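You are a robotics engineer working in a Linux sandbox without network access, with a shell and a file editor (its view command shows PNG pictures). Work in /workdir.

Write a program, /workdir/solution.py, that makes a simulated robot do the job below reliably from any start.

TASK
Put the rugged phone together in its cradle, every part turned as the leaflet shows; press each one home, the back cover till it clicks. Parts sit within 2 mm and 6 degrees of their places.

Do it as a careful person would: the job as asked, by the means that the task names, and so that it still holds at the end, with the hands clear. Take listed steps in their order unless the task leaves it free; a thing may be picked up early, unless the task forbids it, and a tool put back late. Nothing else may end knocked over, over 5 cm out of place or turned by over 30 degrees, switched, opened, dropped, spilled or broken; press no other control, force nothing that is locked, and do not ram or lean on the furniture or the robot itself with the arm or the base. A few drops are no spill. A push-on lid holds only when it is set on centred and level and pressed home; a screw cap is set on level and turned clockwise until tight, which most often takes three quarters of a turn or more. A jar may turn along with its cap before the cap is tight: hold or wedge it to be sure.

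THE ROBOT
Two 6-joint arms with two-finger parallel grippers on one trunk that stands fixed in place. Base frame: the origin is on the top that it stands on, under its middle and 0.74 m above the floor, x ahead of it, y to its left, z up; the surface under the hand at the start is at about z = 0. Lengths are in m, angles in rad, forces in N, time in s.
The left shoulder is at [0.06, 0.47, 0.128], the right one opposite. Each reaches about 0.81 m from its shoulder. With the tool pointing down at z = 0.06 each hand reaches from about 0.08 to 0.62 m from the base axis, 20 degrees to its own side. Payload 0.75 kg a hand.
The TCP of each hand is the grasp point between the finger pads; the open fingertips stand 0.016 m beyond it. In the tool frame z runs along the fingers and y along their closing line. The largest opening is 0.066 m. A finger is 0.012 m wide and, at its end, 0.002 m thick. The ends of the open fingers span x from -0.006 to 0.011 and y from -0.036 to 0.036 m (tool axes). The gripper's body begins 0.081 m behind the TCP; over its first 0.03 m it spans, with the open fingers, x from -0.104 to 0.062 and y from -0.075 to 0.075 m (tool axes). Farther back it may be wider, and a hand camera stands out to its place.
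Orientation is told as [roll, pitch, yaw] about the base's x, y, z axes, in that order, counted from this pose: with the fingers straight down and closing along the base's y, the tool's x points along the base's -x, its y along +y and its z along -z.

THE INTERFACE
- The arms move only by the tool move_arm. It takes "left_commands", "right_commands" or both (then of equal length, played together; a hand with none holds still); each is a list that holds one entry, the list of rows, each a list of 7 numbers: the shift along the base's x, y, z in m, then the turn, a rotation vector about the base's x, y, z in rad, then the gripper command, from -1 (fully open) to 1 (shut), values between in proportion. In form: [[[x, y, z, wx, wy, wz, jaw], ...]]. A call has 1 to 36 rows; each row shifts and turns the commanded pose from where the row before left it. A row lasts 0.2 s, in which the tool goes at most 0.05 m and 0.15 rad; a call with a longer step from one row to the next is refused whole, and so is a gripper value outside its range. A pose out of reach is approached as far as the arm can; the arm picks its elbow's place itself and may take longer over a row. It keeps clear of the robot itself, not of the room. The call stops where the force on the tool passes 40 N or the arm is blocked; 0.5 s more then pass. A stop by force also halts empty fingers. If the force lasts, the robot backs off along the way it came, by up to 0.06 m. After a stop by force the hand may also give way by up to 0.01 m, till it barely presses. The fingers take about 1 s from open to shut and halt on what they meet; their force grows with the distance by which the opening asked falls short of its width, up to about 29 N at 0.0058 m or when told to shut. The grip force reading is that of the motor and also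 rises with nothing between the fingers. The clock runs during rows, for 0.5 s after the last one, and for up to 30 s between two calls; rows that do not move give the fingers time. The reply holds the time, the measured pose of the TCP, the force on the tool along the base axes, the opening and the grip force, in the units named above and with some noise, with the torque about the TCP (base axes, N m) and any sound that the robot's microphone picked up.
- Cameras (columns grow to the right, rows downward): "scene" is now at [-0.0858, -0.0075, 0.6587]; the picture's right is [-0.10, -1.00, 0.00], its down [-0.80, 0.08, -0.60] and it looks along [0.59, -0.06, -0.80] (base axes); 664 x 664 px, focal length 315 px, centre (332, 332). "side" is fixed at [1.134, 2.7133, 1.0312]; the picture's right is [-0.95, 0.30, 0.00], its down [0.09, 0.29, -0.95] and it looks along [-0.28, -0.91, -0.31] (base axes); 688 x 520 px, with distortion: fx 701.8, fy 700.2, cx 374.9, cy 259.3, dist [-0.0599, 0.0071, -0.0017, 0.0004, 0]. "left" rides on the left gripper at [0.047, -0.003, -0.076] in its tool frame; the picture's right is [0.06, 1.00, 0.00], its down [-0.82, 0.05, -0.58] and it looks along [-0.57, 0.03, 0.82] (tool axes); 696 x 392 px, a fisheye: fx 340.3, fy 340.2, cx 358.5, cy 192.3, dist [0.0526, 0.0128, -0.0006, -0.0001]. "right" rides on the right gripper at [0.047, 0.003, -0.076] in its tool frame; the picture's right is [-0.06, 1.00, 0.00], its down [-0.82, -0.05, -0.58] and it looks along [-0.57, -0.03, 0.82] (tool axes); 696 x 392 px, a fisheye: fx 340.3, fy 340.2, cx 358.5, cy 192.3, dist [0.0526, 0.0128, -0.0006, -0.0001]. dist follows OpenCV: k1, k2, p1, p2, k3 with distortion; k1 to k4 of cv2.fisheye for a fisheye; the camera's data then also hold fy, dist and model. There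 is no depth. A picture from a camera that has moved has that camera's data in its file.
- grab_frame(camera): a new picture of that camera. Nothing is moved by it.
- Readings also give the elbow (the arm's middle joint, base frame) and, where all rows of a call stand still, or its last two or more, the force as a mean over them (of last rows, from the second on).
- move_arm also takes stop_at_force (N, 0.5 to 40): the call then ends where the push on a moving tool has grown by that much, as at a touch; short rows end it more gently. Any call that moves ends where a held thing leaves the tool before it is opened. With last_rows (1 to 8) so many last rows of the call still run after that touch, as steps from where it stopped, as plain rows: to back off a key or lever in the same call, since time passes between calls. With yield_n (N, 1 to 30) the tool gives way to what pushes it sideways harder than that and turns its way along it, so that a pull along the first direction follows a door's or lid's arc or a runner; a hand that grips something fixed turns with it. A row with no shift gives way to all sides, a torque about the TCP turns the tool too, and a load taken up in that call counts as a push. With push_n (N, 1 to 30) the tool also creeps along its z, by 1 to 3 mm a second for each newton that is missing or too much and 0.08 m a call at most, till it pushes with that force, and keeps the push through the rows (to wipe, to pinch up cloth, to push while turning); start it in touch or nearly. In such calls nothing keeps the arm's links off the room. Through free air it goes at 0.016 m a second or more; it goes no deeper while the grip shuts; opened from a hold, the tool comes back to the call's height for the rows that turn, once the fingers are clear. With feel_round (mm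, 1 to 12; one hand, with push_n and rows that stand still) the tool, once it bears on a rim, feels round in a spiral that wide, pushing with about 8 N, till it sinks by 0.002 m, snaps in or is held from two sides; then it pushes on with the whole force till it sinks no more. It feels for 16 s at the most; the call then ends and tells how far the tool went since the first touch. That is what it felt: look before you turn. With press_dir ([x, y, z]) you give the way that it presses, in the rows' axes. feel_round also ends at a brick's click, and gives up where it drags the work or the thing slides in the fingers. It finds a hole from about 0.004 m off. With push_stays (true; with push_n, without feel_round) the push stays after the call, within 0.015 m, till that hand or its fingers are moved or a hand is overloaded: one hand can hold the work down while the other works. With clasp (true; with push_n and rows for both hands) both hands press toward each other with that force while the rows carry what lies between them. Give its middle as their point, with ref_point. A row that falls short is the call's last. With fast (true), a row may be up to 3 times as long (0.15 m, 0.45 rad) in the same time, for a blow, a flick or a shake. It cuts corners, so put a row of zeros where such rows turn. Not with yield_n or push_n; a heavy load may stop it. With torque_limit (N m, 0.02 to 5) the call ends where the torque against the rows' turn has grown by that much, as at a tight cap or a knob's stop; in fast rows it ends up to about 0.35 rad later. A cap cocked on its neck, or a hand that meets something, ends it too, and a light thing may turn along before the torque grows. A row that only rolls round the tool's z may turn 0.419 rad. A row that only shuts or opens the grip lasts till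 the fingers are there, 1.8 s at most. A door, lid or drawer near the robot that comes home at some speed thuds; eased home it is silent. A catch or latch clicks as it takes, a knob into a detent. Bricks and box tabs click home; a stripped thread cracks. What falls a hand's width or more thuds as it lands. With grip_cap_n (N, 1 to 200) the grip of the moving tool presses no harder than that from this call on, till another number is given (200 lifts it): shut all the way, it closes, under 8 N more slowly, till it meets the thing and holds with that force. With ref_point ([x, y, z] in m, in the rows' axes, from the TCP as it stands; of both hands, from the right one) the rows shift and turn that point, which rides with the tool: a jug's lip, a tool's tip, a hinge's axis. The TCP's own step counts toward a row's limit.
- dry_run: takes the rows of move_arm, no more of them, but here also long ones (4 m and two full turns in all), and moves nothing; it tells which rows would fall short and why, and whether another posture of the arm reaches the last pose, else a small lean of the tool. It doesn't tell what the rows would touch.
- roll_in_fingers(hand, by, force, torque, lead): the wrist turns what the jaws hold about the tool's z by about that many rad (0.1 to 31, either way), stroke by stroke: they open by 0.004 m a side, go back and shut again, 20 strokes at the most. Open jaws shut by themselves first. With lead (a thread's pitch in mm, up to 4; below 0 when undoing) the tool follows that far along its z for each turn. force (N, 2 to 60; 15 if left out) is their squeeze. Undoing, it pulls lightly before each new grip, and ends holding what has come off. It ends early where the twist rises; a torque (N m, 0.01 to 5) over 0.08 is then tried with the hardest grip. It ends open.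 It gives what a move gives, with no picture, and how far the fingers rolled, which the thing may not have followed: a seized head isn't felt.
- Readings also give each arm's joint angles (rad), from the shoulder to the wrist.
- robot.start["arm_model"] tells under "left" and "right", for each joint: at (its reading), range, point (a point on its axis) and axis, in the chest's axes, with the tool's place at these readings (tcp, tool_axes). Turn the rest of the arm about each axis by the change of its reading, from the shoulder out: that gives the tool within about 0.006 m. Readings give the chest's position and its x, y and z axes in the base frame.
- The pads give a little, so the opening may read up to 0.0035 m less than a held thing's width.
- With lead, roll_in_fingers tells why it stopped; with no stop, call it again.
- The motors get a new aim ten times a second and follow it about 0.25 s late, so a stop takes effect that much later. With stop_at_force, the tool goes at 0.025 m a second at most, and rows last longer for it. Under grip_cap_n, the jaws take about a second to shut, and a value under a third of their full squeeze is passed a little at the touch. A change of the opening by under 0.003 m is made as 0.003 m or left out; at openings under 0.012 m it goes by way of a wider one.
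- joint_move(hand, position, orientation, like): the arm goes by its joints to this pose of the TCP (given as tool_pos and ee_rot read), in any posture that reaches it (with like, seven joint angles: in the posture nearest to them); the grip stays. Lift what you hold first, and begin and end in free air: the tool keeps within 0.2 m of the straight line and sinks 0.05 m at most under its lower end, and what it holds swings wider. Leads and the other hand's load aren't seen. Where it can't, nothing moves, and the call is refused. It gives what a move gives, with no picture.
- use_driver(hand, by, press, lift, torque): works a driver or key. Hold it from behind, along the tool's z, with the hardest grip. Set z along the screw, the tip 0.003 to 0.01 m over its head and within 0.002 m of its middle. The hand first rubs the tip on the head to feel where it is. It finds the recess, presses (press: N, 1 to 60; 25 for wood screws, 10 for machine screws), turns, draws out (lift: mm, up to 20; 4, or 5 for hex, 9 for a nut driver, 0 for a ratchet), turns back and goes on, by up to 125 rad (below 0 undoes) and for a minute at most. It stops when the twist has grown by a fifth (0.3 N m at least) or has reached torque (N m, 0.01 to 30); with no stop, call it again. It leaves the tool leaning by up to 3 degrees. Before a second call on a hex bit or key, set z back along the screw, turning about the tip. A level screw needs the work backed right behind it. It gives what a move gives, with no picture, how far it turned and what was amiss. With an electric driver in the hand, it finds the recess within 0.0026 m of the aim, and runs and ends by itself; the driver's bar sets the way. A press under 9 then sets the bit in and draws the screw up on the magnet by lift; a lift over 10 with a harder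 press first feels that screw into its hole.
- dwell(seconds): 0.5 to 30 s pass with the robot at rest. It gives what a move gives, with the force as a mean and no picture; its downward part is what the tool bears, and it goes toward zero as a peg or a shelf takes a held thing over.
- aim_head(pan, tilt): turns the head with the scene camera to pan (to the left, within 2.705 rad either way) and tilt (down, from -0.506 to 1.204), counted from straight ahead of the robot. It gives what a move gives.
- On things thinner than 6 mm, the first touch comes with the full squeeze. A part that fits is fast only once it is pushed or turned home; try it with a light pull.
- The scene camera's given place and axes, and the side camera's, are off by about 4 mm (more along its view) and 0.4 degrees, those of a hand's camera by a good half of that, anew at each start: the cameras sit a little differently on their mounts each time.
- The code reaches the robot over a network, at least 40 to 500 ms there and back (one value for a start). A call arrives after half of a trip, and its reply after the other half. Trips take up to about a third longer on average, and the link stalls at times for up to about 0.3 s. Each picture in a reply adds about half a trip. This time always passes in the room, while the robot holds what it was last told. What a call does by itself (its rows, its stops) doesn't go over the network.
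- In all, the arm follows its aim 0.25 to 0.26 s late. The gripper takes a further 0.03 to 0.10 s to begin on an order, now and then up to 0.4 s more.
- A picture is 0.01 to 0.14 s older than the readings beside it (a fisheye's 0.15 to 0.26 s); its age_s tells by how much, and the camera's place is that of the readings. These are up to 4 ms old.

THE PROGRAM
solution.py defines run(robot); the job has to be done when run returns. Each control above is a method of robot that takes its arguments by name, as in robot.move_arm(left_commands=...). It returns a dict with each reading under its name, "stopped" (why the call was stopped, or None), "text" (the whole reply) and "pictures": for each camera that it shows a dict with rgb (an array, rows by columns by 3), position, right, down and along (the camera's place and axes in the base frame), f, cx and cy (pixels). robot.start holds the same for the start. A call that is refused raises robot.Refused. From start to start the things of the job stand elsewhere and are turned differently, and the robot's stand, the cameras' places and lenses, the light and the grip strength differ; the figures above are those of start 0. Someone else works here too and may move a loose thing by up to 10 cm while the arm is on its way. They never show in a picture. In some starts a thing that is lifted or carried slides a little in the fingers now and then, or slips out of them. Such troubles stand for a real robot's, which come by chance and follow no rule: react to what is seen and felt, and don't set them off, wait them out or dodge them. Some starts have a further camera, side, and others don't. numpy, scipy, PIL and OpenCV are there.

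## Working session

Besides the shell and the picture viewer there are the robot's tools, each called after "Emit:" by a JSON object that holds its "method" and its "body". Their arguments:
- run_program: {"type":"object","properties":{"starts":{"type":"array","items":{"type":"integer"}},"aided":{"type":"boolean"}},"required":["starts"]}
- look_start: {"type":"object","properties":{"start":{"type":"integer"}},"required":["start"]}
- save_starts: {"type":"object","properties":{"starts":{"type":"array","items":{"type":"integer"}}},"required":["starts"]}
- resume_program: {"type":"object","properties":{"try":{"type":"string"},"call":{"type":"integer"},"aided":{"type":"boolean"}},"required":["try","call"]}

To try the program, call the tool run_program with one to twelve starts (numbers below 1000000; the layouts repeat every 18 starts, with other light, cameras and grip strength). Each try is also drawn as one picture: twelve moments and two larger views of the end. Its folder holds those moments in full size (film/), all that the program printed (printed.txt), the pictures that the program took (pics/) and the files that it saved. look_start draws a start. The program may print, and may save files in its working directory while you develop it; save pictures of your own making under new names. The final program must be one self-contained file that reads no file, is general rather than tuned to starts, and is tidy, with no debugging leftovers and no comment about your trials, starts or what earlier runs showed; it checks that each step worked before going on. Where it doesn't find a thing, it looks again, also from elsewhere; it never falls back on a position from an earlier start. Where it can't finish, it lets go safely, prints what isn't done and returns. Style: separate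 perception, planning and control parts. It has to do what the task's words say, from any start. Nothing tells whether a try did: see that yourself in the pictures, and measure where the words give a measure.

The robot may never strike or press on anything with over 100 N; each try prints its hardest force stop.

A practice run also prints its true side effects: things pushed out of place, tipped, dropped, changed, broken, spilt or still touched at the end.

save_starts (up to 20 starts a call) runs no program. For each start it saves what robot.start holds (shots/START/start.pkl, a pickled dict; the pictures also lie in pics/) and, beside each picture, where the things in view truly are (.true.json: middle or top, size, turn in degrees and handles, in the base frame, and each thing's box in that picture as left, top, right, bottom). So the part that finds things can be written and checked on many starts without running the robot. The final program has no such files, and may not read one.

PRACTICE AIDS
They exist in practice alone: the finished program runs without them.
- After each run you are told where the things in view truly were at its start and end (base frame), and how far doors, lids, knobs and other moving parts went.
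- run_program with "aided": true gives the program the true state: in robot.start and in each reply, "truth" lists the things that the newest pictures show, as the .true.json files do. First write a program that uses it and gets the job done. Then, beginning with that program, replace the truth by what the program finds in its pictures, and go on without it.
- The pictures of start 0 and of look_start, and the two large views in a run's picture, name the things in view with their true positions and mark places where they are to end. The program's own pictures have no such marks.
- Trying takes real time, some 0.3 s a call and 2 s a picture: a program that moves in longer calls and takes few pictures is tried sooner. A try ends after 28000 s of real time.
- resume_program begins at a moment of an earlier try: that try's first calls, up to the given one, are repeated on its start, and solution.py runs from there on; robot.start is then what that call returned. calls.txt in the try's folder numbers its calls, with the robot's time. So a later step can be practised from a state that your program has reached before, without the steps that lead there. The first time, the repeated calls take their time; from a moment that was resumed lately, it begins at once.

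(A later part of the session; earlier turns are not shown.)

```bash
cd /workdir && sed -n 520,960p solution.py
```

```text
    if unit(eye)[2] < 0.25:
        return body_edges(part, eye)
    pieces, pitch = [], max(1.2, part.body.length / 60)
    for shape in part.shapes:
        if min(shape.length, shape.width) < 1.5:
            continue
        if shape.round:
            angles = np.linspace(0, 2 * np.pi, int(np.pi * shape.length / pitch), endpoint=False)
            outwards = np.c_[np.cos(angles), np.sin(angles), 0 * angles]
            points = outwards * shape.length / 2 + (shape.x, shape.y, shape.top)
            crease = shape.raised & (((eye - points) * outwards).sum(1) > 0)
            pieces.append(Edges(points, np.cross(UP, outwards), outwards, 0 * points + shape.contrast,
                                np.where(crease, 0.3, 1.0)))
            continue
        margin = 9.0 if shape.length > 100 else 0.8
        for outwards in SIDES:
            start, end = side_of(shape, outwards, shape.top)
            if np.linalg.norm(end - start) < 3:
                continue
            slant = facing(eye, start, outwards) if shape.raised else -1.0
            if slant > 0:
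                pieces.append(Edges.along(start, end, outwards, (0, 0, 0), 0.15, pitch, margin))
            else:
                pieces.append(Edges.along(start, end, outwards, shape.contrast, 1.0, pitch, margin))
            if shape is part.body and slant > 0.25:
                pieces.append(Edges.along(*side_of(shape, outwards, 0.2), outwards, shape.contrast, 0.4, pitch, margin))
    return Edges.join(pieces)


def bar_edges(eye):
    """The tops of the cradle's four white bars."""
    pieces = []
    for bar in BARS:
        for outwards in SIDES:
            start, end = side_of(bar, outwards, bar.top)
            crease = facing(eye, start, outwards) > 0
            if crease or np.dot(outwards, (bar.x, bar.y, 0)) >= 0:
                pieces.append(Edges.along(start, end, outwards, (-1, 0, 0), 0.4 if crease else 1.0, 2.5, 1.2))
    return Edges.join(pieces)


@lru_cache(maxsize=None)
def pad_edges():
    return Edges.join([Edges.along(*side_of(pad, outwards, pad.top), outwards, (-1, 0, 1), 0.7, 1.4, 0.5)
                       for pad in PADS for outwards in SIDES])


def frame_edges(eye):
    """The phone frame's outline beside the bars, the inside of its long rims, and its gold pads."""
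    pieces = []
    for side in (1, -1):
        y, z = (36.75, FLOOR) if side * eye[1] < 36.75 else (36.9, 17.2)
        pieces.append(Edges.along((-58, side * y, z), (42, side * y, z), (0, side, 0), (-1, -1, -1), 0.5, 2.5))
    for outwards in SIDES:
        axis = 1 if outwards[0] else 0
        start, _ = side_of(CRADLE.body, outwards, LEDGE)
        if facing(eye, start, outwards) > 0:
            start = start + (0, 0, -3.8) - 0.1 * np.array(outwards)
        for span in ((27, 34), (-27, -34)) if axis else ((50, 77), (-50, -77)):
            ends = np.array([start, start])
            ends[:, axis] = span
            pieces.append(Edges.along(*ends, outwards, (0, 0, 1), 0.3, 2.5, 0))
    return Edges.join(pieces + [pad_edges()])


def phone_edges(eye, seated):
    """The edges of the frame and of the parts that sit in it, in the frame's own axes."""
    solids = {part: (pose, part.size) for part, pose in seated.items()}
    pieces = [frame_edges(eye).in_sight(eye, solids.values())]
    for part, pose in seated.items():
        edges = part_edges(part, apply(inverse(pose), eye)).placed(pose)
        edges.weights = 0.3 * edges.weights
        pieces.append(edges.in_sight(eye, [solid for other, solid in solids.items() if other is not part]))
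    return Edges.join(pieces)


def mat_colour(image):
    pixels = image[::3, ::3].reshape(-1, 3)
    red, green, blue = pixels.T
    bluish = (blue > 1.35 * red + 4) & (green > 1.15 * red) & (blue > green) & (blue < 1.7 * green)
    return np.median(pixels[bluish], axis=0) if bluish.sum() > 200 else np.array(MAT)


def edge_runs(logs, faintest):
    """How the edge through each pixel runs, as a vector at twice its normal's angle that fades on faint edges."""
    dx, dy = (cv2.Sobel(logs, cv2.CV_32F, 1 - k, k, scale=0.125) for k in (0, 1))
    runs = np.dstack([(dx * dx - dy * dy).sum(2), 2 * (dx * dy).sum(2)])
    return runs / ((dx * dx + dy * dy).sum(2, keepdims=True) + faintest ** 2)


def features(image, ground):
    """At half the resolution: how each pixel's colour differs from the ground's, and how its edge runs."""
    logs = np.log(cv2.GaussianBlur(image, (0, 0), 1.0) + 12) - np.log(np.float32(ground) + 12)
    red, green, blue = cv2.split(logs)
    hue = cv2.merge([red - blue, 2.0 * (green - 0.4 * red - 0.6 * blue)])
    strength = np.linalg.norm(hue, axis=2, keepdims=True)
    tint = np.dstack([hue / np.sqrt(strength + 0.05), 0.3 * green])
    return cv2.pyrDown(tint), cv2.pyrDown(edge_runs(logs, 0.07))


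@lru_cache(maxsize=96)
def template(part, yaw, scale, ground):
    """The features of a part seen from above with a rim of ground, and the mask of the two."""
    extent = np.max([(abs(s.x) + s.length / 2, abs(s.y) + s.width / 2) for s in part.shapes], axis=0) + 2.5 / scale
    half = int(np.linalg.norm(extent) * scale) + 1
    steps = np.arange(-4 * half, 4 * half + 1) / (4 * scale)
    x = steps[None] * np.cos(yaw) + steps[:, None] * np.sin(yaw)
    y = steps[:, None] * np.cos(yaw) - steps[None] * np.sin(yaw)
    image, _ = part.colours(x, y, ground)
    mask = np.float32((abs(x) < extent[0]) & (abs(y) < extent[1]))[::4, ::4]
    return [layer * mask[..., None] for layer in features(cv2.pyrDown(image), ground)], mask


def correlate(image, kernel):
    return cv2.matchTemplate(image, kernel, cv2.TM_CCORR)


def search(views, part, plane, size, yaws=None, fineness=1.0, ground=MAT):
    """Where on a window of a plane the views show most nearly the part: the likeness, up to 1, and the pose."""
    span = np.linalg.norm(part.size[:2])
    scale = float(np.clip(60 / span, 0.45, 1.5)) * fineness
    if yaws is None:
        count = int(np.ceil(max(56, span * 0.8) * fineness ** 2 / part.symmetry)) if part.symmetry else 1
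        yaws = np.arange(count) * 2 * np.pi / max(1, part.symmetry) / count
    window, cover, sums, energies = np.array(size) + 1.2 * span + 12 / scale, 0.0, [0.0, 0.0], [0.0, 0.0]
    for view in views:
        image, seen = view.flatten(plane @ make_pose(UP * part.body.top), window, 2 * scale)
        seen = np.float32(cv2.pyrDown(np.float32(seen)) > 0.95)
        cover += seen
        for k, layer in enumerate(features(image, mat_colour(view.image) * ground / MAT)):
            sums[k] += layer * seen[..., None]
            energies[k] += (layer ** 2).sum(2) * seen
    best = (0.0, plane)
    for yaw in yaws:
        drawn, mask = template(part, float(yaw), scale, ground)
        likeness = 0.0
        for layer, energy, model in zip(sums, energies, drawn):
            own = (model ** 2).sum(2)
            shown = 0.75 * correlate(cover, own) + 0.25 * len(views) * own.sum()
            likeness += correlate(layer, model) / (correlate(energy, mask) + shown)
        _, top, _, pixel = cv2.minMaxLoc(likeness)
        if top > best[0]:
            offset = (np.array(pixel) + len(mask) // 2 - (np.array(image.shape[1::-1]) - 1) / 4) / scale
            best = (top, plane @ level_pose(*offset, 0.0, yaw))
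    return best


def search_near(views, part, pose, size, degrees=12):
    """The same around a pose that is roughly known, on the ground that lies there."""
    yaws = np.radians(np.arange(-degrees, degrees + 1, 3)) if part.symmetry else [0.0]
    in_cradle = part is not COVER and np.all(abs(pose[:2, 3]) < CRADLE.size[:2] / 2)
    return search(views, part, pose, (size, size), yaws, ground=GREY if in_cradle else MAT)


# ======================================================================================
# Perception: the robot's own hands
# ======================================================================================

FULL_OPENING = 66.0
TIP = make_pose((3.5, 0, 16))
FINGER_OUTLINE = np.array([(-5, 0, 0), (5, 0, 0), (5, 1.7, 0), (14, 21.5, -45), (14.5, 150, -46),
                           (-200, 150, -60), (-200, 8, -80), (-30, 7, -70)])
FINGER_EDGES = (((4.95, -0.07, 0), (-9.9, 0, 0), (0, -1, 0)),
                ((4.95, 1.68, 0), (4.8, 10.46, -24), (1, 0, 0)),
                ((-4.95, -0.07, 0), (-8.66, 2.4, -24), (-1, 0, 0)))


def camera_pose(picture):
    return make_pose(1000 * np.array(picture["position"]),
                     orthonormal([picture[axis] for axis in ("right", "down", "along")]))


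def finger_edges(opening):
    """The dark fingers' silhouette, in the frame of the point between their tips."""
    pieces = []
    for mirror in np.array([(1, 1, 1), (1, -1, 1)]):
        for start, way, outwards in FINGER_EDGES:
            start = np.add(start, (0, opening / 2, 0))
            pieces.append(Edges.along(start * mirror, (start + way) * mirror, outwards * mirror, (1, 1, 1), margin=2.0))
    return Edges.join(pieces)


def fit_mount(shots, nominal):
    """The camera's pose from the fingertips, by pictures of the fingers at several openings."""
    views = [(View(picture, nominal), finger_edges(opening)) for picture, opening in shots]
    return fit_edges(lambda pose: [(view.at(pose), edges) for view, edges in views],
                     nominal, spread(3.0, 0.3), (24, 16, 10, 6, 3, 2), moves_camera=True)


class HandModel(Linkage):
    """Where the fingertips truly are in the world at given joint readings, learnt from sightings.

    It holds an offset and a first harmonic for each joint, and a step each for the base and the tool.
    """
    SIGMA = np.r_[[0.05] * 6, [0.005] * 12, 8, 8, 2, 0.005, 0.005, 0.03, 1, 1, 1, 0.005, 0.005, 0.005]

    def __init__(self, chain, base, mount):
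        self.chain, self.base, self.mount = chain, base, mount
        self.values, self.covariance = np.zeros(30), np.diag(self.SIGMA ** 2)
        self.sightings = []

    def harmonics(self, joints):
        bend = joints - self.chain.rest
        return np.array([np.ones(6), np.sin(bend), np.cos(bend) - 1])

    def forward(self, joints):
        errors = (self.values[:18].reshape(3, 6) * self.harmonics(joints)).sum(0)
        tool, axes, points = self.chain.forward(joints + errors)
        base = nudged(self.base, self.values[18:24])
        return base @ tool @ nudged(TIP, self.values[24:]), axes @ base[:3, :3].T, apply(base, points)

    def linearised(self, joints):
        """The camera's pose, how it changes with the values, and the scatter that no model takes away."""
        tips, axes, points = self.forward(joints)
        camera = tips @ self.mount
        by_joint = twists(axes, points, camera[:3, 3])
        slopes = [by_joint * factor for factor in self.harmonics(joints)]
        for turn, origin in ((np.eye(3), self.base[:3, 3] + self.values[18:21]), (tips[:3, :3], tips[:3, 3])):
            slopes += [np.r_[turn, np.zeros((3, 3))], twists(turn.T, origin, camera[:3, 3])]
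        return camera, np.hstack(slopes), by_joint @ by_joint.T * 0.0007 ** 2 + spread(0.1, 0.02)

    def camera(self, joints):
        """The camera's pose and the covariance of that."""
        camera, slopes, scatter = self.linearised(joints)
        return camera, slopes @ self.covariance @ slopes.T + scatter

    def learn(self, joints, fit):
        """Adds a fit of the camera's pose and solves for all values anew."""
        self.sightings.append((joints, fit))
        for _ in range(3):
            information, pull = np.diag(self.SIGMA ** -2.0), -self.values / self.SIGMA ** 2
            for joints, fit in self.sightings:
                camera, slopes, scatter = self.linearised(joints)
                gain = slopes.T @ np.linalg.inv(np.eye(6) + fit.information @ scatter)
                information += gain @ fit.information @ slopes
                pull += gain @ (fit.information @ step_between(camera, fit.pose) + fit.pull)
            self.covariance = np.linalg.inv(information)
            self.values = self.values + self.covariance @ pull


def hand_view(picture, pose, mount, opening):
    """A hand camera's view with the fingers masked out."""
    view = View(picture, pose)
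    for side in (1, -1):
        view.hide(apply(pose @ inverse(mount), (FINGER_OUTLINE + (0, opening / 2, 0)) * (1, side, 1)))
    return view


def fit_camera(view, covariance, solids=(), untouched=True):
    """Places a view by the cradle's bars and, while it lies untouched between them, the phone's frame."""
    def scene(pose):
        eye = pose[:3, 3]
        edges = Edges.join([bar_edges(eye), frame_edges(eye)]) if untouched else bar_edges(eye)
        return [(view.at(pose), edges.in_sight(eye, solids))]

    doubt = np.sqrt(np.trace(covariance[:3, :3])) * view.focal[0] / np.linalg.norm(view.position)
    reaches = [reach for reach in (12, 8, 6) if reach < 3 * doubt] + [4, 2.5, 2]
    return fit_edges(scene, view.pose, 2 * covariance, reaches, moves_camera=True)


def first_camera_fit(view, covariance):
    """Places a view that may be far off: finds the cradle in it, then fits its edges."""
    _, cradle = search([view], CRADLE, np.eye(4), (110, 110), np.radians(np.arange(-12, 13, 2)))
    return fit_camera(view.at(inverse(cradle) @ view.pose), covariance)


# ======================================================================================
# Perception: where things lie
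# ======================================================================================

LIKE = 0.45


def likeness_of(match):
    return match[0]


def agreement_of(fit):
    return fit.agreement


def find_cradle(picture):
    """The cradle in a picture from the head: the likeness, and the pose of the robot's base in the world."""
    likeness, cradle = search([View(picture, camera_pose(picture))], CRADLE, make_pose((300, 0, 0)), (400, 600))
    return likeness, inverse(level_pose(*cradle[:3, 3], wrapped(yaw_of(cradle) + np.pi / 2, np.pi) - np.pi / 2))


def fit_phone(view, pose, seated, solids):
    """Fits the phone, which can slide a little in its cradle."""
    def scene(pose):
        edges = phone_edges(apply(inverse(pose), view.position), seated).placed(pose)
        return [(view, edges.in_sight(view.position, solids))]

    return fit_edges(scene, pose, spread((0.8, 0.8, 0.25), (0.08, 0.08, 0.5)), (6, 4, 2.5, 2))


def fit_part(views, part, pose, covariance, solids=(), reaches=(6, 4, 2.5, 2), edges=part_edges):
    """Fits a part's edges in some views."""
    def scene(pose):
        return [(view, edges(part, apply(inverse(pose), view.position)).placed(pose).in_sight(view.position, solids))
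                for view in views]

    return fit_edges(scene, pose, covariance, reaches)


def hue(colours):
    logs = np.log(np.asarray(colours, np.float32) + 12)
    return logs - logs.mean(-1, keepdims=True)


def pattern_match(views, part, pose, unseen=0.0):
    """How the pattern on a part's top correlates with the views, by hue more than by brightness."""
    steps = np.linspace(-0.45, 0.45, 31)
    x, y = (grid.ravel() for grid in np.meshgrid(steps * part.body.length, steps * part.body.width))
    colours, heights = part.colours(x, y, MAT)
    inside = np.hypot(x, y) < 0.45 * part.body.length if part.body.round else heights > 0
    matches = []
    for view in views:
        pixels = view.project(apply(pose, np.c_[x, y, heights]))
        seen = view.shows(pixels) & inside
        if unit(apply(inverse(pose), view.position))[2] > 0.25 and seen.sum() > 0.5 * inside.sum():
            shown, drawn = (np.log(rgb[seen] + 12) + 1.5 * hue(rgb[seen]) for rgb in (view.sample(pixels), colours))
            matches.append(unit((shown - shown.mean(0)).ravel()) @ unit((drawn - drawn.mean(0)).ravel()))
    return max(matches, default=unseen)


def fit_held(view, part, held):
    """Fits a part in the fingers, where it may have slid. The view is placed in the fingertips' frame."""
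    def merit(fit):
        return fit.agreement + 0.5 * pattern_match([view], part, fit.pose)

    doubt = spread((1.0, 0.3, 0.05), (0.3, 1.5, 0.5 if part.symmetry else 0.01))
    fit = fit_part([view], part, held, doubt)
    doubt = spread((1.5, 0.3, 0.7), (0.3, 6.0, 0.5 if part.symmetry else 0.01))
    slid = max((fit_part([view], part, shifted(held, x), doubt) for x in (0, -2, 2, -4, 4, -6, 6)), key=merit)
    return slid if merit(slid) > merit(fit) + 0.12 else fit


def fit_seated(view, part, seat, doubt, solids):
    """Fits a part that should lie at its seat, or else near by. doubt is that in its height."""
    likeness, near = search_near([view], part, seat, 16, 9)
    covariance = spread((1.0, 1.0, doubt), (3 * doubt, 3 * doubt, 3 if part.symmetry else 0.01))
    starts = (seat, near) if likeness > LIKE else (seat,)
    return max((fit_part([view], part, start, covariance, solids) for start in starts), key=agreement_of)


def turned(part, pose, turn):
    """A part's pose turned about its middle, in its own axes."""
    return pose @ make_pose(part.middle - rotation(turn) @ part.middle, rotation(turn))


def outline(part, pose, margin=0.0):
    return apply(pose, np.c_[SQUARE * (part.size[:2] / 2 + margin), np.full(4, part.body.top)])


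def on_mat(points, margin=0.0):
    return np.all((MAT_CORNERS[0] < points[..., :2] + margin) & (points[..., :2] - margin < MAT_CORNERS[1]))


def without(views, things):
    """The views with these things, each a part and its pose, masked out."""
    views = [copy(view) for view in views]
    for view in views:
        for part, pose in things:
            view.hide(outline(part, pose))
    return views


def best_match(views, part, foot):
    """The place in any one of the views that is most like the part: the likeness and the pose."""
    best = (0.0, np.eye(4))
    for view in views:
        height = view.position[2]
        plane = level_pose(*(view.position + view.pose[:3, 2] * 0.75 * height)[:2], foot)
        likeness, pose = search([view], part, plane, (1.3 * height, 0.85 * height), fineness=0.6)
        if likeness > LIKE - 0.05 and on_mat(pose[:3, 3], 25):
            best = max(best, search([view], part, level_pose(*pose[:3, 3]), (8, 8)), key=likeness_of)
    return best


def find_parts(views, parts):
    """The poses of those parts that the views show. The surest match goes first and claims its place."""
    feet = {part: MAT_TOP if part is COVER else RISER_TOP for part in parts}
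    views = without(views, [(CRADLE, np.eye(4))])
    matches, found = {part: best_match(views, part, feet[part]) for part in parts}, {}
    while matches:
        part = max(matches, key=lambda candidate: likeness_of(matches[candidate]))
        likeness, pose = matches.pop(part)
        if likeness < LIKE:
            break
        found[part], views = pose, without(views, [(part, pose)])
        for other, (_, rival) in matches.items():
            if np.all(abs(apply(inverse(pose), rival[:3, 3])[:2]) < part.size[:2] / 2 + 3):
                matches[other] = best_match(views, other, feet[other])
    return found


class Bench:
    """What is known of the things on the mat. Seats are poses in the phone, whose own pose is frame."""

    def __init__(self):
        self.frame = np.eye(4)
        self.places, self.seats, self.seated, self.risers = {}, {}, {}, []

    def seat(self, part):
        return self.frame @ self.seats[part]

    def enter(self, part, pose):
        """Notes a part that is seen for the first time. Its seat is the one that takes the least turn."""
        self.places[part] = pose
        turn = wrapped(yaw_of(pose), 2 * np.pi / max(1, part.symmetry))
        self.seats[part] = level_pose(*part.seat, yaw_of(pose) - turn)
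        if part is not COVER:
            self.risers.append((levelled(pose, 0.0), (*0.8 * part.size[:2], RISER_TOP)))

    def update(self, part, pose):
        """Notes where a part has got to. Of the turns that look alike, it keeps the one it had."""
        if part not in self.seats:
            self.enter(part, pose)
        if tumbled(pose):
            self.places[part] = pose
            return
        turn = yaw_of(self.places[part]) - yaw_of(pose)
        pose = pose @ level_pose(0, 0, 0, turn - (wrapped(turn, 2 * np.pi / part.symmetry) if part.symmetry else 0.0))
        on_riser = any(np.linalg.norm((pose - riser)[:2, 3]) < max(size[:2]) / 2 for riser, size in self.risers)
        support = RISER_TOP if on_riser and pose[2, 3] > (MAT_TOP + RISER_TOP) / 2 else MAT_TOP
        flat = np.all(abs(outline(part, pose)[:, 2] - part.body.top - support) < 2.5)
        self.places[part] = levelled(pose, support) if flat else pose

    def unseat(self, part):
        """Counts a seated part as loose again; gives it as one with the modules that it carries."""
        modules = [module for module in MODULES if part is MAIN_BOARD and module in self.seated]
        whole = board_with(modules) if modules else part
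        self.seated = {other: seat for other, seat in self.seated.items() if other not in (part, *modules)}
        self.seats[whole], self.places[whole] = self.seats[part], self.seat(part)
        return whole

    def others(self, part=None):
        """The other parts, loose or seated, each with its pose."""
        poses = {**self.places, **{other: self.seat(other) for other in self.seated}}
        return [(other, pose) for other, pose in poses.items() if other is not part]
```

```bash
cd /workdir && sed -n 960,1480p solution.py
```

```text
        return [(other, pose) for other, pose in poses.items() if other is not part]

    def solids(self, part=None):
        return [(pose, other.size) for other, pose in self.others(part)]

    def fixtures(self):
        """The risers, the cradle's bars, and the phone's frame with its inner rim and its fences."""
        bars = [(level_pose(bar.x, bar.y, 0), (bar.length, bar.width, bar.top)) for bar in BARS]
        fences = [(self.frame @ level_pose(*part.seat), (*part.size[:2] + 2, 2.0))
                  for part in PARTS if part.seat[2] == FLOOR]
        frame = [(self.frame, (*CRADLE.size[:2] - inset, FENCE_TOP)) for inset in (0.0, 8.7)]
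        return [*self.risers, *bars, *frame, *fences]

    def obstacles(self, part):
        """All that stands up from the mat but for this part."""
        return self.solids(part) + self.fixtures()

    def in_pocket(self, part):
        """Whether the part lies square over its pocket and no higher than the fences around that."""
        pose, seat = self.places[part], self.seat(part)
        misses = outline(part, pose) - outline(part, seat)
        square = not part.symmetry or abs(wrapped(yaw_of(pose) - yaw_of(seat))) < np.radians(3.5)
        return square and np.linalg.norm(misses[:, :2], axis=1).max() < 2.0 and misses[:, 2].max() < 3.2


# ======================================================================================
# Perception: a part that has fallen or been moved, and may lie on anything, any way up
# ======================================================================================

CREDIBLE = 1.33


def ground_under(points):
    return np.where(np.all(abs(points[..., :2]) < CRADLE.size[:2] / 2 - 5, axis=-1), FLOOR, MAT_TOP)


def novelty(view, bench, part):
    """For each pixel, the weight of an edge there: less where known things account for it."""
    weights = np.ones(view.image.shape[:2], np.float32)
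    for things, filled in ((bench.solids(part), True), (bench.fixtures(), False)):
        for pose, size in things:
            loop = np.linspace(SQUARE, np.roll(SQUARE, -1, 0), 8, axis=1).reshape(-1, 2) * size[:2] / 2
            loops = [view.project(apply(pose, np.c_[loop, np.full(len(loop), z)])).round().astype(np.int32)
                     for z in (size[2], max(0.0, MAT_TOP - pose[2, 3]))]
            cv2.polylines(weights, loops, True, 0.35, 4)
            if filled:
                cv2.fillPoly(weights, loops[:1], 0.35)
    return weights


def hue_likeness(view, part):
    """For each pixel, how near its hue is to one of the part's, up to 1."""
    seen, likeness = hue(cv2.GaussianBlur(view.image, (0, 0), 1.0)) - hue(mat_colour(view.image)) + hue(MAT), 0.0
    for own in hue([shape.colour for shape in part.shapes]):
        depth = np.clip(seen @ own / (own @ own + 1e-6), 0.6, 2.0)[..., None]
        distance = np.linalg.norm(seen - depth * own, axis=2) / (0.15 + 0.3 * np.linalg.norm(own))
        likeness = np.maximum(likeness, np.exp(-distance ** 2))
    return np.float32(likeness)


def evidence(clues, grid, cell):
    """For each point of a grid: the quadratic form that rates new edges there by their direction, and the hue."""
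    forms, hues, count = 0.0, 0.0, 0
    for view, novel, like in clues:
        pixels, level = view.project(grid), grid.mean(2, keepdims=True)
        slopes = np.stack([view.project(level + step) - view.project(level) for step in np.eye(3)], -1)
        scale = np.linalg.norm(slopes, axis=(-2, -1), keepdims=True) / np.sqrt(2)
        slopes, blur = np.float32(slopes / scale), cell * np.median(scale)
        runs = edge_runs(np.log(cv2.GaussianBlur(view.image, (0, 0), 0.8) + 12), 0.05)
        runs = cv2.GaussianBlur(runs * novel[..., None], (0, 0), 0.35 * blur)
        seen = view.shows(pixels)
        for run, form in zip(cv2.split(runs), np.float32([[(-1, 0), (0, 1)], [(0, -1), (-1, 0)]])):
            forms += (view.sample(pixels, run) * seen)[..., None, None] * (slopes.swapaxes(-2, -1) @ form @ slopes)
        hues += view.sample(pixels, cv2.GaussianBlur(like, (0, 0), blur)) * seen
        count += seen
    count = np.float32(np.maximum(count, 2))
    return forms.reshape(*count.shape, 9) / count[..., None], hues / count


def wireframe(part, pitch):
    """Points on the body's edges, about its middle, in groups with the direction of their edges."""
    def spaced(start, end):
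        count = max(1, int(np.linalg.norm(end - start) / pitch))
        return np.linspace(start, end, 2 * count + 1)[1::2]

    rim, half, groups = part.rim, part.middle, []
    for start, end in zip(rim, rim[1:len(rim) // 2 + 1]):
        lines = [side * spaced(start, end) + level for side in (1, -1) for level in (half, -half)]
        groups.append((unit(end - start), np.vstack(lines)))
    if not part.body.round:
        groups.append((UP, np.vstack([spaced(corner - half, corner + half) for corner in rim])))
    return groups


def attitudes(part):
    """The turns in which a part mostly comes to rest: flat on a face, or leaning on a level edge."""
    rolls = np.arange(-75, 91, 15) if part.size.max() < 50 else np.arange(-16, 17, 8)
    return [rotation(np.radians((0, 0, yaw))) @ rotation(axis * np.radians(roll)) for yaw in np.arange(0, 180, 7.5)
            for axis in np.eye(3)[:2 if part.symmetry in (1, 2) else 1] for roll in rolls]


def body_guesses(clues, bench, part, centre, size):
    """For each attitude, the pose in a window in which the part's edges and hue fit best; the best ones first."""
    cell = max(1.2, np.linalg.norm(part.size[:2]) / 24)
    margin = int(np.linalg.norm(part.size) / 2 / cell) + 2
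    shape = (np.array([size, size, 16]) / cell).astype(int) + 1
    corner = np.r_[centre[:2] - size / 2, MAT_TOP + part.middle[2]]
    grid = corner + cell * (np.moveaxis(np.indices(shape + 2 * margin), 0, -1) - margin)

    def window(volume, offset=(0, 0, 0)):
        return volume[tuple(slice(margin + k, margin + k + n) for k, n in zip(offset, shape))]

    forms, hues = evidence(clues, grid, cell)
    middles, groups, guesses = window(grid), wireframe(part, 2 * cell), []
    prior = np.where(depths(middles, bench.obstacles(part)) > 0.7, -1.0, 0.15 * window(hues))
    headroom = middles[..., 2] - ground_under(middles)
    for turn in attitudes(part):
        total = np.zeros(shape, np.float32)
        for direction, points in groups:
            rating = forms.reshape(-1, 9) @ np.float32(np.outer(turn @ direction, turn @ direction)).ravel()
            for offset in np.round(points @ turn.T / cell).astype(int):
                total += window(rating.reshape(hues.shape), offset)
        pose = make_pose(-turn @ part.middle, turn)
        scores = (total / sum(len(points) for _, points in groups) + prior) * (headroom + part.heights(pose)[0] > -cell)
        best = np.unravel_index(scores.argmax(), shape)
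        guesses.append((scores[best], shifted(pose, *middles[best])))
    return [pose for _, pose in sorted(guesses, key=likeness_of, reverse=True)]


def distinct(part, poses, count):
    """The first so many poses in which the part's corners lie clearly elsewhere than in those before."""
    kept = []
    for pose in poses:
        gaps = (cdist(part.corners(pose), part.corners(other)).min(1).max() for other in kept)
        if len(kept) < count and all(gap > 0.12 * np.linalg.norm(part.size) for gap in gaps):
            kept.append(pose)
    return kept


def ways_round(views, part, pose):
    """Of the poses in which the body fills the same space, the one that suits the pattern on its top, and how well."""
    poses = [turned(part, pose, turn) for turn in (np.zeros(3), *np.pi * np.eye(3))]
    return max(((pattern_match(views, part, pose, unseen=0.3), pose) for pose in poses), key=likeness_of)


def credit(clues, bench, part, fit):
    """How well a fit is borne out: by its edges, their being new, the hue between them and the pattern on top."""
    middle = apply(fit.pose, part.middle)
    if depths(middle, bench.solids(part)) > 0.7 or part.heights(fit.pose)[0] < ground_under(middle) - 3.0:
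        return 0.0
    inner = apply(fit.pose, part.middle + np.array(list(product((-0.3, 0, 0.3), repeat=3))) * part.size)
    marks = []
    for view, novel, like in clues:
        edges = body_edges(part, apply(inverse(fit.pose), view.position)).placed(fit.pose)
        samples = [view.sample(pixels, image)[view.shows(pixels)].sum() / len(pixels)
                   for pixels, image in ((view.project(edges.points), novel), (view.project(inner), like))]
        marks.append(sum(samples))
    return fit.agreement + 0.3 * (np.mean(marks) + ways_round([view for view, *_ in clues], part, fit.pose)[0])


def best_turned(fit, part, pose, angle):
    """The best of the fits that start from a pose turned a little this way and that."""
    return max((fit(turned(part, pose, turn)) for turn in product((0, -angle, angle), repeat=3)), key=agreement_of)


def find_stray(views, bench, part, centre, size):
    """Finds a part in a window that the views show from several sides: the credit of that, and its pose."""
    def fit_body(pose):
        reaches = (12, 8, 5, 3, 2) if part.size.max() > 40 else (5, 3, 2)
        return fit_part(views, part, pose, spread(max(1.5, part.size[0] / 20), 6), (), reaches, body_edges)

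    def fit_top(pose):
        return fit_part(views, part, pose, spread(2.0, (8, 8, 4 if part.symmetry else 0.01)))

    clues = [(view, novelty(view, bench, part), hue_likeness(view, part)) for view in views]
    guesses = body_guesses(clues, bench, part, centre, size)
    guesses = guesses[:10] + distinct(part, guesses[10:], 60)
    guesses += [search(views, part, level_pose(*centre[:2], foot), (size, size), fineness=0.7, ground=ground)[1]
                for foot in (10, 14, 18, 23) for ground in (MAT, GREY)]
    fit = max((fit_body(pose) for pose in guesses), key=partial(credit, clues, bench, part))
    for _ in range(2):
        fit = best_turned(fit_body, part, fit.pose, 0.3)
    _, pose = ways_round(views, part, fit.pose)
    fit = replace(fit, pose=pose) if tumbled(pose) else best_turned(fit_top, part, pose, 0.12)
    return credit(clues, bench, part, fit), fit.pose


# ======================================================================================
# Planning
# ======================================================================================

LEAN_BACK, LEAN_OVER = np.radians(32), np.radians(-42)


def cost_of(option):
    return option[0]


def downward(x, y, z, yaw=0.0, tilt=0.0):
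    """Fingertips pointing down. At yaw 0 they close along x, with the camera on the robot's side.

    Tilt raises the camera. Near the mat, the gripper's body leaves room from LEAN_BACK to LEAN_OVER.
    """
    axes = np.array([(0, -1, 0), (-1, 0, 0), (0, 0, -1)], float).T
    return make_pose((x, y, z), rotation((0, 0, yaw)) @ axes @ rotation((0, tilt, 0)))


def upright(tips, position):
    """Fingertips pointing down at a position, closing the same way as the given ones."""
    return downward(*position, np.arctan2(-tips[1, 1], -tips[0, 1]))


def posture(model, pose):
    """The joint angles for a pose of the fingertips, and how awkward they are.

    That is infinite out of reach, near a joint's limit, and where the wrist is so straight that it may flip over.
    """
    joints = model.solve(pose, model.chain.rest)
    joints[5] = wrapped(joints[5])
    tips, _, points = model.forward(joints)
    shoulder, elbow, wrist = points[[1, 2, 4]]
    stretch = np.linalg.norm(wrist - shoulder) / (np.linalg.norm(elbow - shoulder) + np.linalg.norm(wrist - elbow))
    margin = np.min((joints[:, None] - model.chain.limits) * (1, -1))
    if margin < 0.15 or stretch > 0.985 or joints[4] < 0.6 or np.linalg.norm(step_between(tips, pose)) > 0.5:
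        return joints, np.inf
    return joints, (max(0.0, stretch - 0.86) / 0.02) ** 2 + (joints[5] / 2) ** 2


def nearest_arm(arms, point):
    """The arm that is most at ease over a point of the phone."""
    return min(arms, key=lambda arm: posture(arm.model, downward(*point[:2], 45))[1])


def finger_room(tips, width, obstacles):
    """What the lack of room costs fingers at a pose around a part of that width, and how far they may open."""
    options = []
    for margin in (14, 10, 7):
        opening = min(FULL_OPENING, width + margin)
        points = [(x * (6 + 0.2 * up), side * y, -up) for x in (-1, 0, 1) for side in (1, -1) for up in (0, 4, 8)
                  for y in np.linspace(width / 2 + 1, opening / 2 + 3 + 0.45 * up, 4)]
        options.append(((14 - margin) / 2 + 30 * depths(apply(tips, points), obstacles).max(), opening))
    return min(options, key=cost_of)


def finger_height(held):
    """How high over a held part's foot the fingers end. Low ones come to rest on the fences before it is home."""
    return apply(inverse(held), [(5, 0, 0), (-5, 0, 0)])[:, 2].min()


def fitting_way(part):
    """The way of holding that has room in the phone: the closing line's angle in degrees, and its offset."""
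    return 90 * part.grip_axis, 0


def all_ways(part):
    if part.handle.round:
        return [(angle, 0) for angle in (0, 45, 90, 135)]
    return [(angle, offset) for angle, side in ((0, part.handle.width), (90, part.handle.length))
            for offset in (0, 3, -3, 6, -6, 12, -12) if abs(offset) <= side / 2]


@dataclass
class Grasp:
    """A way to take a part.

    hold is the fingertips' pose in the part's frame, width the part's between them, depth their reach below its top.
    """
    way: tuple
    hold: np.ndarray
    width: float
    opening: float
    depth: float
    cramped: bool
    arm: "Arm" = None


def easiest(arms, options, places):
    """Of some grasps with their costs, the best one and its arm, counting the postures at the part's places."""
    least, best = np.inf, None
    for (cost, grasp), arm in product(sorted(options, key=cost_of), arms):
        if cost < least:
            cost += sum(posture(arm.model, shifted(place @ grasp.hold, z=20))[1] for place in places)
            if cost < least:
                least, best = cost, replace(grasp, arm=arm)
    return best


def plan_grasp(arms, part, pose, goal, obstacles, ways):
    """The grasp with which a part is best taken from a pose to a goal; ways gives each way's extra cost."""
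    options = []
    for way, turn, tilt in product(ways, (0, np.pi), np.radians((0, 4, -4, 8, -8, 13, -13, 19, -19, 26, -26))):
        height = part.grip_height + 5 * abs(np.sin(tilt))
        hold = level_pose(0, 0, 0, np.radians(way[0])) @ downward(0, way[1], height, turn, tilt)
        width = part.handle.width if way[0] else part.handle.length
        leans = np.array([tilt_of(place @ hold) for place in (pose, goal)])
        if width < FULL_OPENING - 6 and leans.max() < LEAN_BACK:
            cramp, opening = finger_room(pose @ hold, width, obstacles)
            cost = ways[way] + abs(way[1]) + np.mean((np.degrees(leans) / 5) ** 2) + cramp
            options.append((cost, Grasp(way, hold, width, opening, part.size[2] - part.grip_height, cramp > 0)))
    return easiest(arms, options, (pose, goal))


def plan_tipping(arms, part, pose, obstacles, failures):
    """The grasp on a tumbled part that brings it nearest to upright once the hand has leant over."""
    options, obstacles = [], [*obstacles, (np.eye(4), (1000, 1000, MAT_TOP + 1))]
    for angle, lean, lift in product(range(0, 360, 10 if part.body.round else 90), (1.0, 0.7, 0.3, 0.0), range(6)):
        closing = (pose @ level_pose(0, 0, 0, np.radians(angle)))[:3, 0]
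        down = unit(closing * closing[2] - UP)
        axes = np.c_[np.cross(closing, down), closing, down] @ rotation((0, lean * LEAN_BACK, 0))
        tips = make_pose(apply(pose, part.middle) + lift * UP, axes)
        hold, width = inverse(pose) @ tips, part.body.width if angle % 180 else part.body.length
        depth = part.heights(pose)[1] - tips[2, 3] + 5 * np.sin(lean * LEAN_BACK)
        if abs(closing[2]) < 0.4 and width < FULL_OPENING - 6 and depth > 2.5:
            cramp, opening = finger_room(tips, width, obstacles)
            left = np.degrees(np.arccos((downward(0, 0, 0, 0, LEAN_OVER) @ inverse(hold))[2, 2]))
            cost = left / 2 + 30 * abs(closing[2]) - width + 2 * lift + cramp + 25 * failures[angle]
            options.append((cost, Grasp(angle, hold, width, opening, depth, cramp > 0)))
    return easiest(arms, options, (pose,))


def laying_holds(part, held):
    """The fingertips' pose from the spot where they lay a part down, then any that they will need there next.

    It is laid level if the hand can lean that far. Otherwise it is tipped as far as the hand leans over.
    """
    if -held[2, 2] > np.cos(LEAN_BACK):
        return [inverse(held)]
    hold = downward(0, 0, 0, 0, LEAN_OVER)
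    return [shifted(hold, z=-part.heights(hold @ held)[0]), downward(0, 0, 5, 0, LEAN_BACK)]


def free_spot(model, part, pose, holds, obstacles):
    """The nearest pose on the mat at which a held part has room all round and the arm is at ease."""
    def distance(spot):
        return np.hypot(*(spot[:2] - pose[:2, 3])) + 50 * abs(wrapped(spot[2] - yaw_of(pose)))

    grid = product(np.arange(-320, 321, 15), np.arange(-80, 171, 15), (yaw_of(pose), np.pi / 2, -np.pi / 2))
    spots = [level_pose(x, y, MAT_TOP, yaw) for x, y, yaw in sorted(grid, key=distance)]
    for margin in (5, 1) if part is COVER else (16, 10, 5):
        half = part.size[:2] / 2 + margin
        footprint = [(x, y, 0) for x, y in product(*(np.linspace(-h, h, int(h / 3) + 2) for h in half))]
        for spot in spots:
            if (on_mat(outline(part, spot, 3.0)) and not depths(apply(spot, footprint), obstacles).any()
                    and all(posture(model, shifted(spot @ hold, z=20))[1] < 4 for hold in holds)):
                return spot
    return None


def plan_circle(arms, point, distance):
    """The arm that best looks at a point from three sides, and the poses of its fingertips for that."""
    def view_from(arm, yaw, tilt):
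        pose = downward(point[0], min(point[1], 170), RISER_TOP, yaw, np.radians(tilt)) @ make_pose((12, 0, -distance))
        return posture(arm.model, pose)[1] + (tilt / 8) ** 2, pose

    plans = []
    for arm in arms:
        sides = [min((view_from(arm, yaw, tilt) for tilt in (0, 10, -10, 20, -20)), key=cost_of)
                 for yaw in (-1.5, 0.0, 1.5)]
        poses = [pose for cost, pose in sides if np.isfinite(cost)]
        plans.append((sum(min(cost, 100) for cost, _ in sides), arm, poses))
    return min(plans, key=cost_of)[1:]


# ======================================================================================
# Control
# ======================================================================================

TOUCH = 5.5


class Setback(Exception):
    """A step that did not work out and may be tried again."""


class Failure(Exception):
    """A step that has been given up."""


class Play:
    """Each joint sticks within a band around its aim. This tracks the band and the aim's place in it."""
    WIDTH = np.array([4.0, 13.0, 7.0, 3.0, 1.5, 5.0]) / 1000
    JITTER = np.array([0.8, 1.2, 1.5, 1.0, 3.0, 1.5]) / 1000

    def __init__(self):
        self.slack, self.width = np.zeros(6), self.WIDTH.copy()
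        self.covariance = np.array([np.diag([width, 0.3 * width]) ** 2 for width in self.WIDTH])

    def doubt(self):
        self.covariance[:, 0, 0], self.covariance[:, 0, 1], self.covariance[:, 1, 0] = (3 * self.WIDTH) ** 2, 0.0, 0.0

    def forget(self):
        self.slack[:] = 0.0
        self.doubt()

    def update(self, aimed, moved, last_run):
        """last_run is how far each joint was meant to go since it last turned back."""
        self.slack += aimed - moved
        self.covariance[:, 0, 0] += (0.05 * np.abs(moved).max()) ** 2 + 0.0004 ** 2
        self.covariance[:, 1, 1] += (0.01 * self.WIDTH) ** 2
        for joint in range(6):
            side = np.sign(last_run[joint])
            if not (abs(last_run[joint]) > 0.01 or side * moved[joint] > 0.001):
                side = np.sign(self.slack[joint])
                if abs(self.slack[joint]) < self.width[joint]:
                    continue
            row, covariance = np.array([1.0, -side]), self.covariance[joint]
            gain = covariance @ row / (row @ covariance @ row + self.JITTER[joint] ** 2)
            change = gain * (side * self.width[joint] - self.slack[joint])
            self.slack[joint] += change[0]
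            self.width[joint] += change[1]
            covariance -= np.outer(gain, row @ covariance)
        self.width = np.clip(self.width, 0.4 * self.WIDTH, 2.0 * self.WIDTH)
        self.slack = np.clip(self.slack, -self.width, self.width)


class Arm:
    """One arm, steered by the pose of the point between its fingertips."""
    STIFFNESS = np.array([52.0, 330.0, 175.0, 50.0, 90.0, 50.0]) * 1000

    def __init__(self, robot, name, base):
        self.robot, self.name, self.side = robot, name, -1 if name == "left" else 1
        self.chain = Chain(robot.start["arm_model"][name], np.array(robot.start["chest position"]))
        self.base, self.play, self.jaw, self.snaps = base, Play(), -1.0, 0
        self.read(robot.start)
        tips = self.chain.forward(self.joints)[0] @ TIP
        self.model = HandModel(self.chain, base, inverse(tips) @ camera_pose(robot.start["pictures"][name]))

    def read(self, reply):
        own = {key[len(self.name) + 1:]: value for key, value in reply.items() if key.startswith(self.name)}
        axes = Rotation.from_euler("xyz", own["ee_rot"]).as_matrix() * (-1, 1, -1)
        self.joints = self.chain.solve(make_pose(1000 * np.array(own["tool_pos"]), axes),
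                                       np.array(own["joint angles"])[Chain.JOINTS])
        self.opening = 1000 * own["grip_width"]
        self.force = self.base[:3, :3] @ own.get("mean force", own["force"])

    @property
    def tips(self):
        return self.model.forward(self.joints)[0]

    def miss(self, target):
        return step_between(self.tips, target)

    def send(self, steps, **options):
        """Plays steps, given in the base's axes, and counts the snaps that are heard meanwhile."""
        rows = [[*(float(v) for v in np.r_[step[:3] / 1000, step[3:]]), self.jaw] for step in steps]
        try:
            reply = self.robot.move_arm(**{self.name + "_commands": [rows]}, **options)
        except self.robot.Refused as refusal:
            raise Setback(f"a move of the {self.name} arm was refused: {refusal}") from refusal
        self.read(reply)
        heard = str(reply.get("heard"))
        self.snaps += heard.count("snap") + heard.count("click")
        if reply["stopped"]:
            self.play.forget()
        if reply["stopped"] and "feel_round" not in options:
            raise Setback(f"the {self.name} arm was stopped: {reply['stopped']}")

    def aim(self, joints, slack):
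        """What the motors have to aim at for the joints to stand there against their weight."""
        points = self.chain.forward(joints)[2]
        reach = np.linalg.norm((points[4] - points[1])[:2])
        return joints + slack + np.array([0, 13 - 0.06 * reach, -15, 0, 0, 0]) / 1000

    def steer(self, aims, rest):
        poses = [self.chain.forward(aim)[0] for aim in aims]
        self.send([step_between(*pair) for pair in zip(poses, poses[1:])] + [np.zeros(6)] * rest)

    def follow(self, targets, rest):
        """Goes through joint targets, a row each, taking up the play wherever a joint turns back."""
        start, place, slack = self.joints, self.joints, self.play.slack
        aims, last_run = [self.aim(place, slack)], np.zeros(6)
        for target in targets:
            way = np.where(abs(target - place) > 0.002, target - place, 0.0)
            last_run = np.where(way * last_run < 0, way, last_run + way)
            place, slack = place + way, np.where(way != 0, np.sign(way) * self.play.width, slack)
            aims.append(self.aim(place, slack))
        self.steer(aims, rest)
        self.play.update(place + slack - start - self.play.slack, self.joints - start, last_run)

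    def line(self, step, pace):
        """Joint targets along a straight step, easing in and out, up to so many millimetres apart."""
        start, targets = self.tips, [self.joints]
        count = int(1.5 * max(np.linalg.norm(step[:3]), 250 * np.linalg.norm(step[3:])) / pace) + 2
        for phase in np.arange(1, count + 1) / count:
            targets.append(self.model.solve(nudged(start, step * phase ** 2 * (3 - 2 * phase)), targets[-1]))
        return targets[1:]

    def move(self, target, pace=25.0, rest=1):
        """Goes straight to a pose, turning the long way round where the wrist would meet its limit."""
        step = self.miss(target)
        targets = self.line(step, pace)
        if abs(targets[-1][5]) > np.pi:
            step[3:] -= 2 * np.pi * unit(step[3:])
            targets = self.line(step, pace)
        for batch in np.array_split(targets, len(targets) // 32 + 1):
            self.follow(batch, rest)

    def rise(self, height, rest=1):
        """Goes up. The shoulder starts alone, or the wrist, with its smaller play, would first swing the hand aside."""
        target = shifted(self.tips, z=height - self.tips[2, 3])
        if height > self.tips[2, 3]:
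            self.follow([self.joints - (0, 0.012, 0, 0, 0, 0)], rest=1)
            self.move(target, 6.0, rest)

    def park(self):
        """Goes up and aside, out of the other arm's way."""
        place = downward(self.side * 330, 0, 180)
        if np.linalg.norm(self.miss(place)[:3]) > 30:
            self.rise(60)
            self.move(place)

    def slopes(self):
        """The level directions out from the shoulder and round it, and the joints' rates for those and up."""
        tips, axes, points = self.model.forward(self.joints)
        outwards = unit((points[4] - points[1]) * (1, 1, 0))
        ways = np.array([outwards, np.cross(UP, outwards), UP])
        return ways, np.linalg.solve(twists(axes, points, tips[:3, 3]), np.r_[ways.T, np.zeros((3, 3))]).T

    def cone(self):
        """The least and most way outwards per way down at which neither shoulder nor elbow turns back."""
        outwards, _, up = self.slopes()[1]
```

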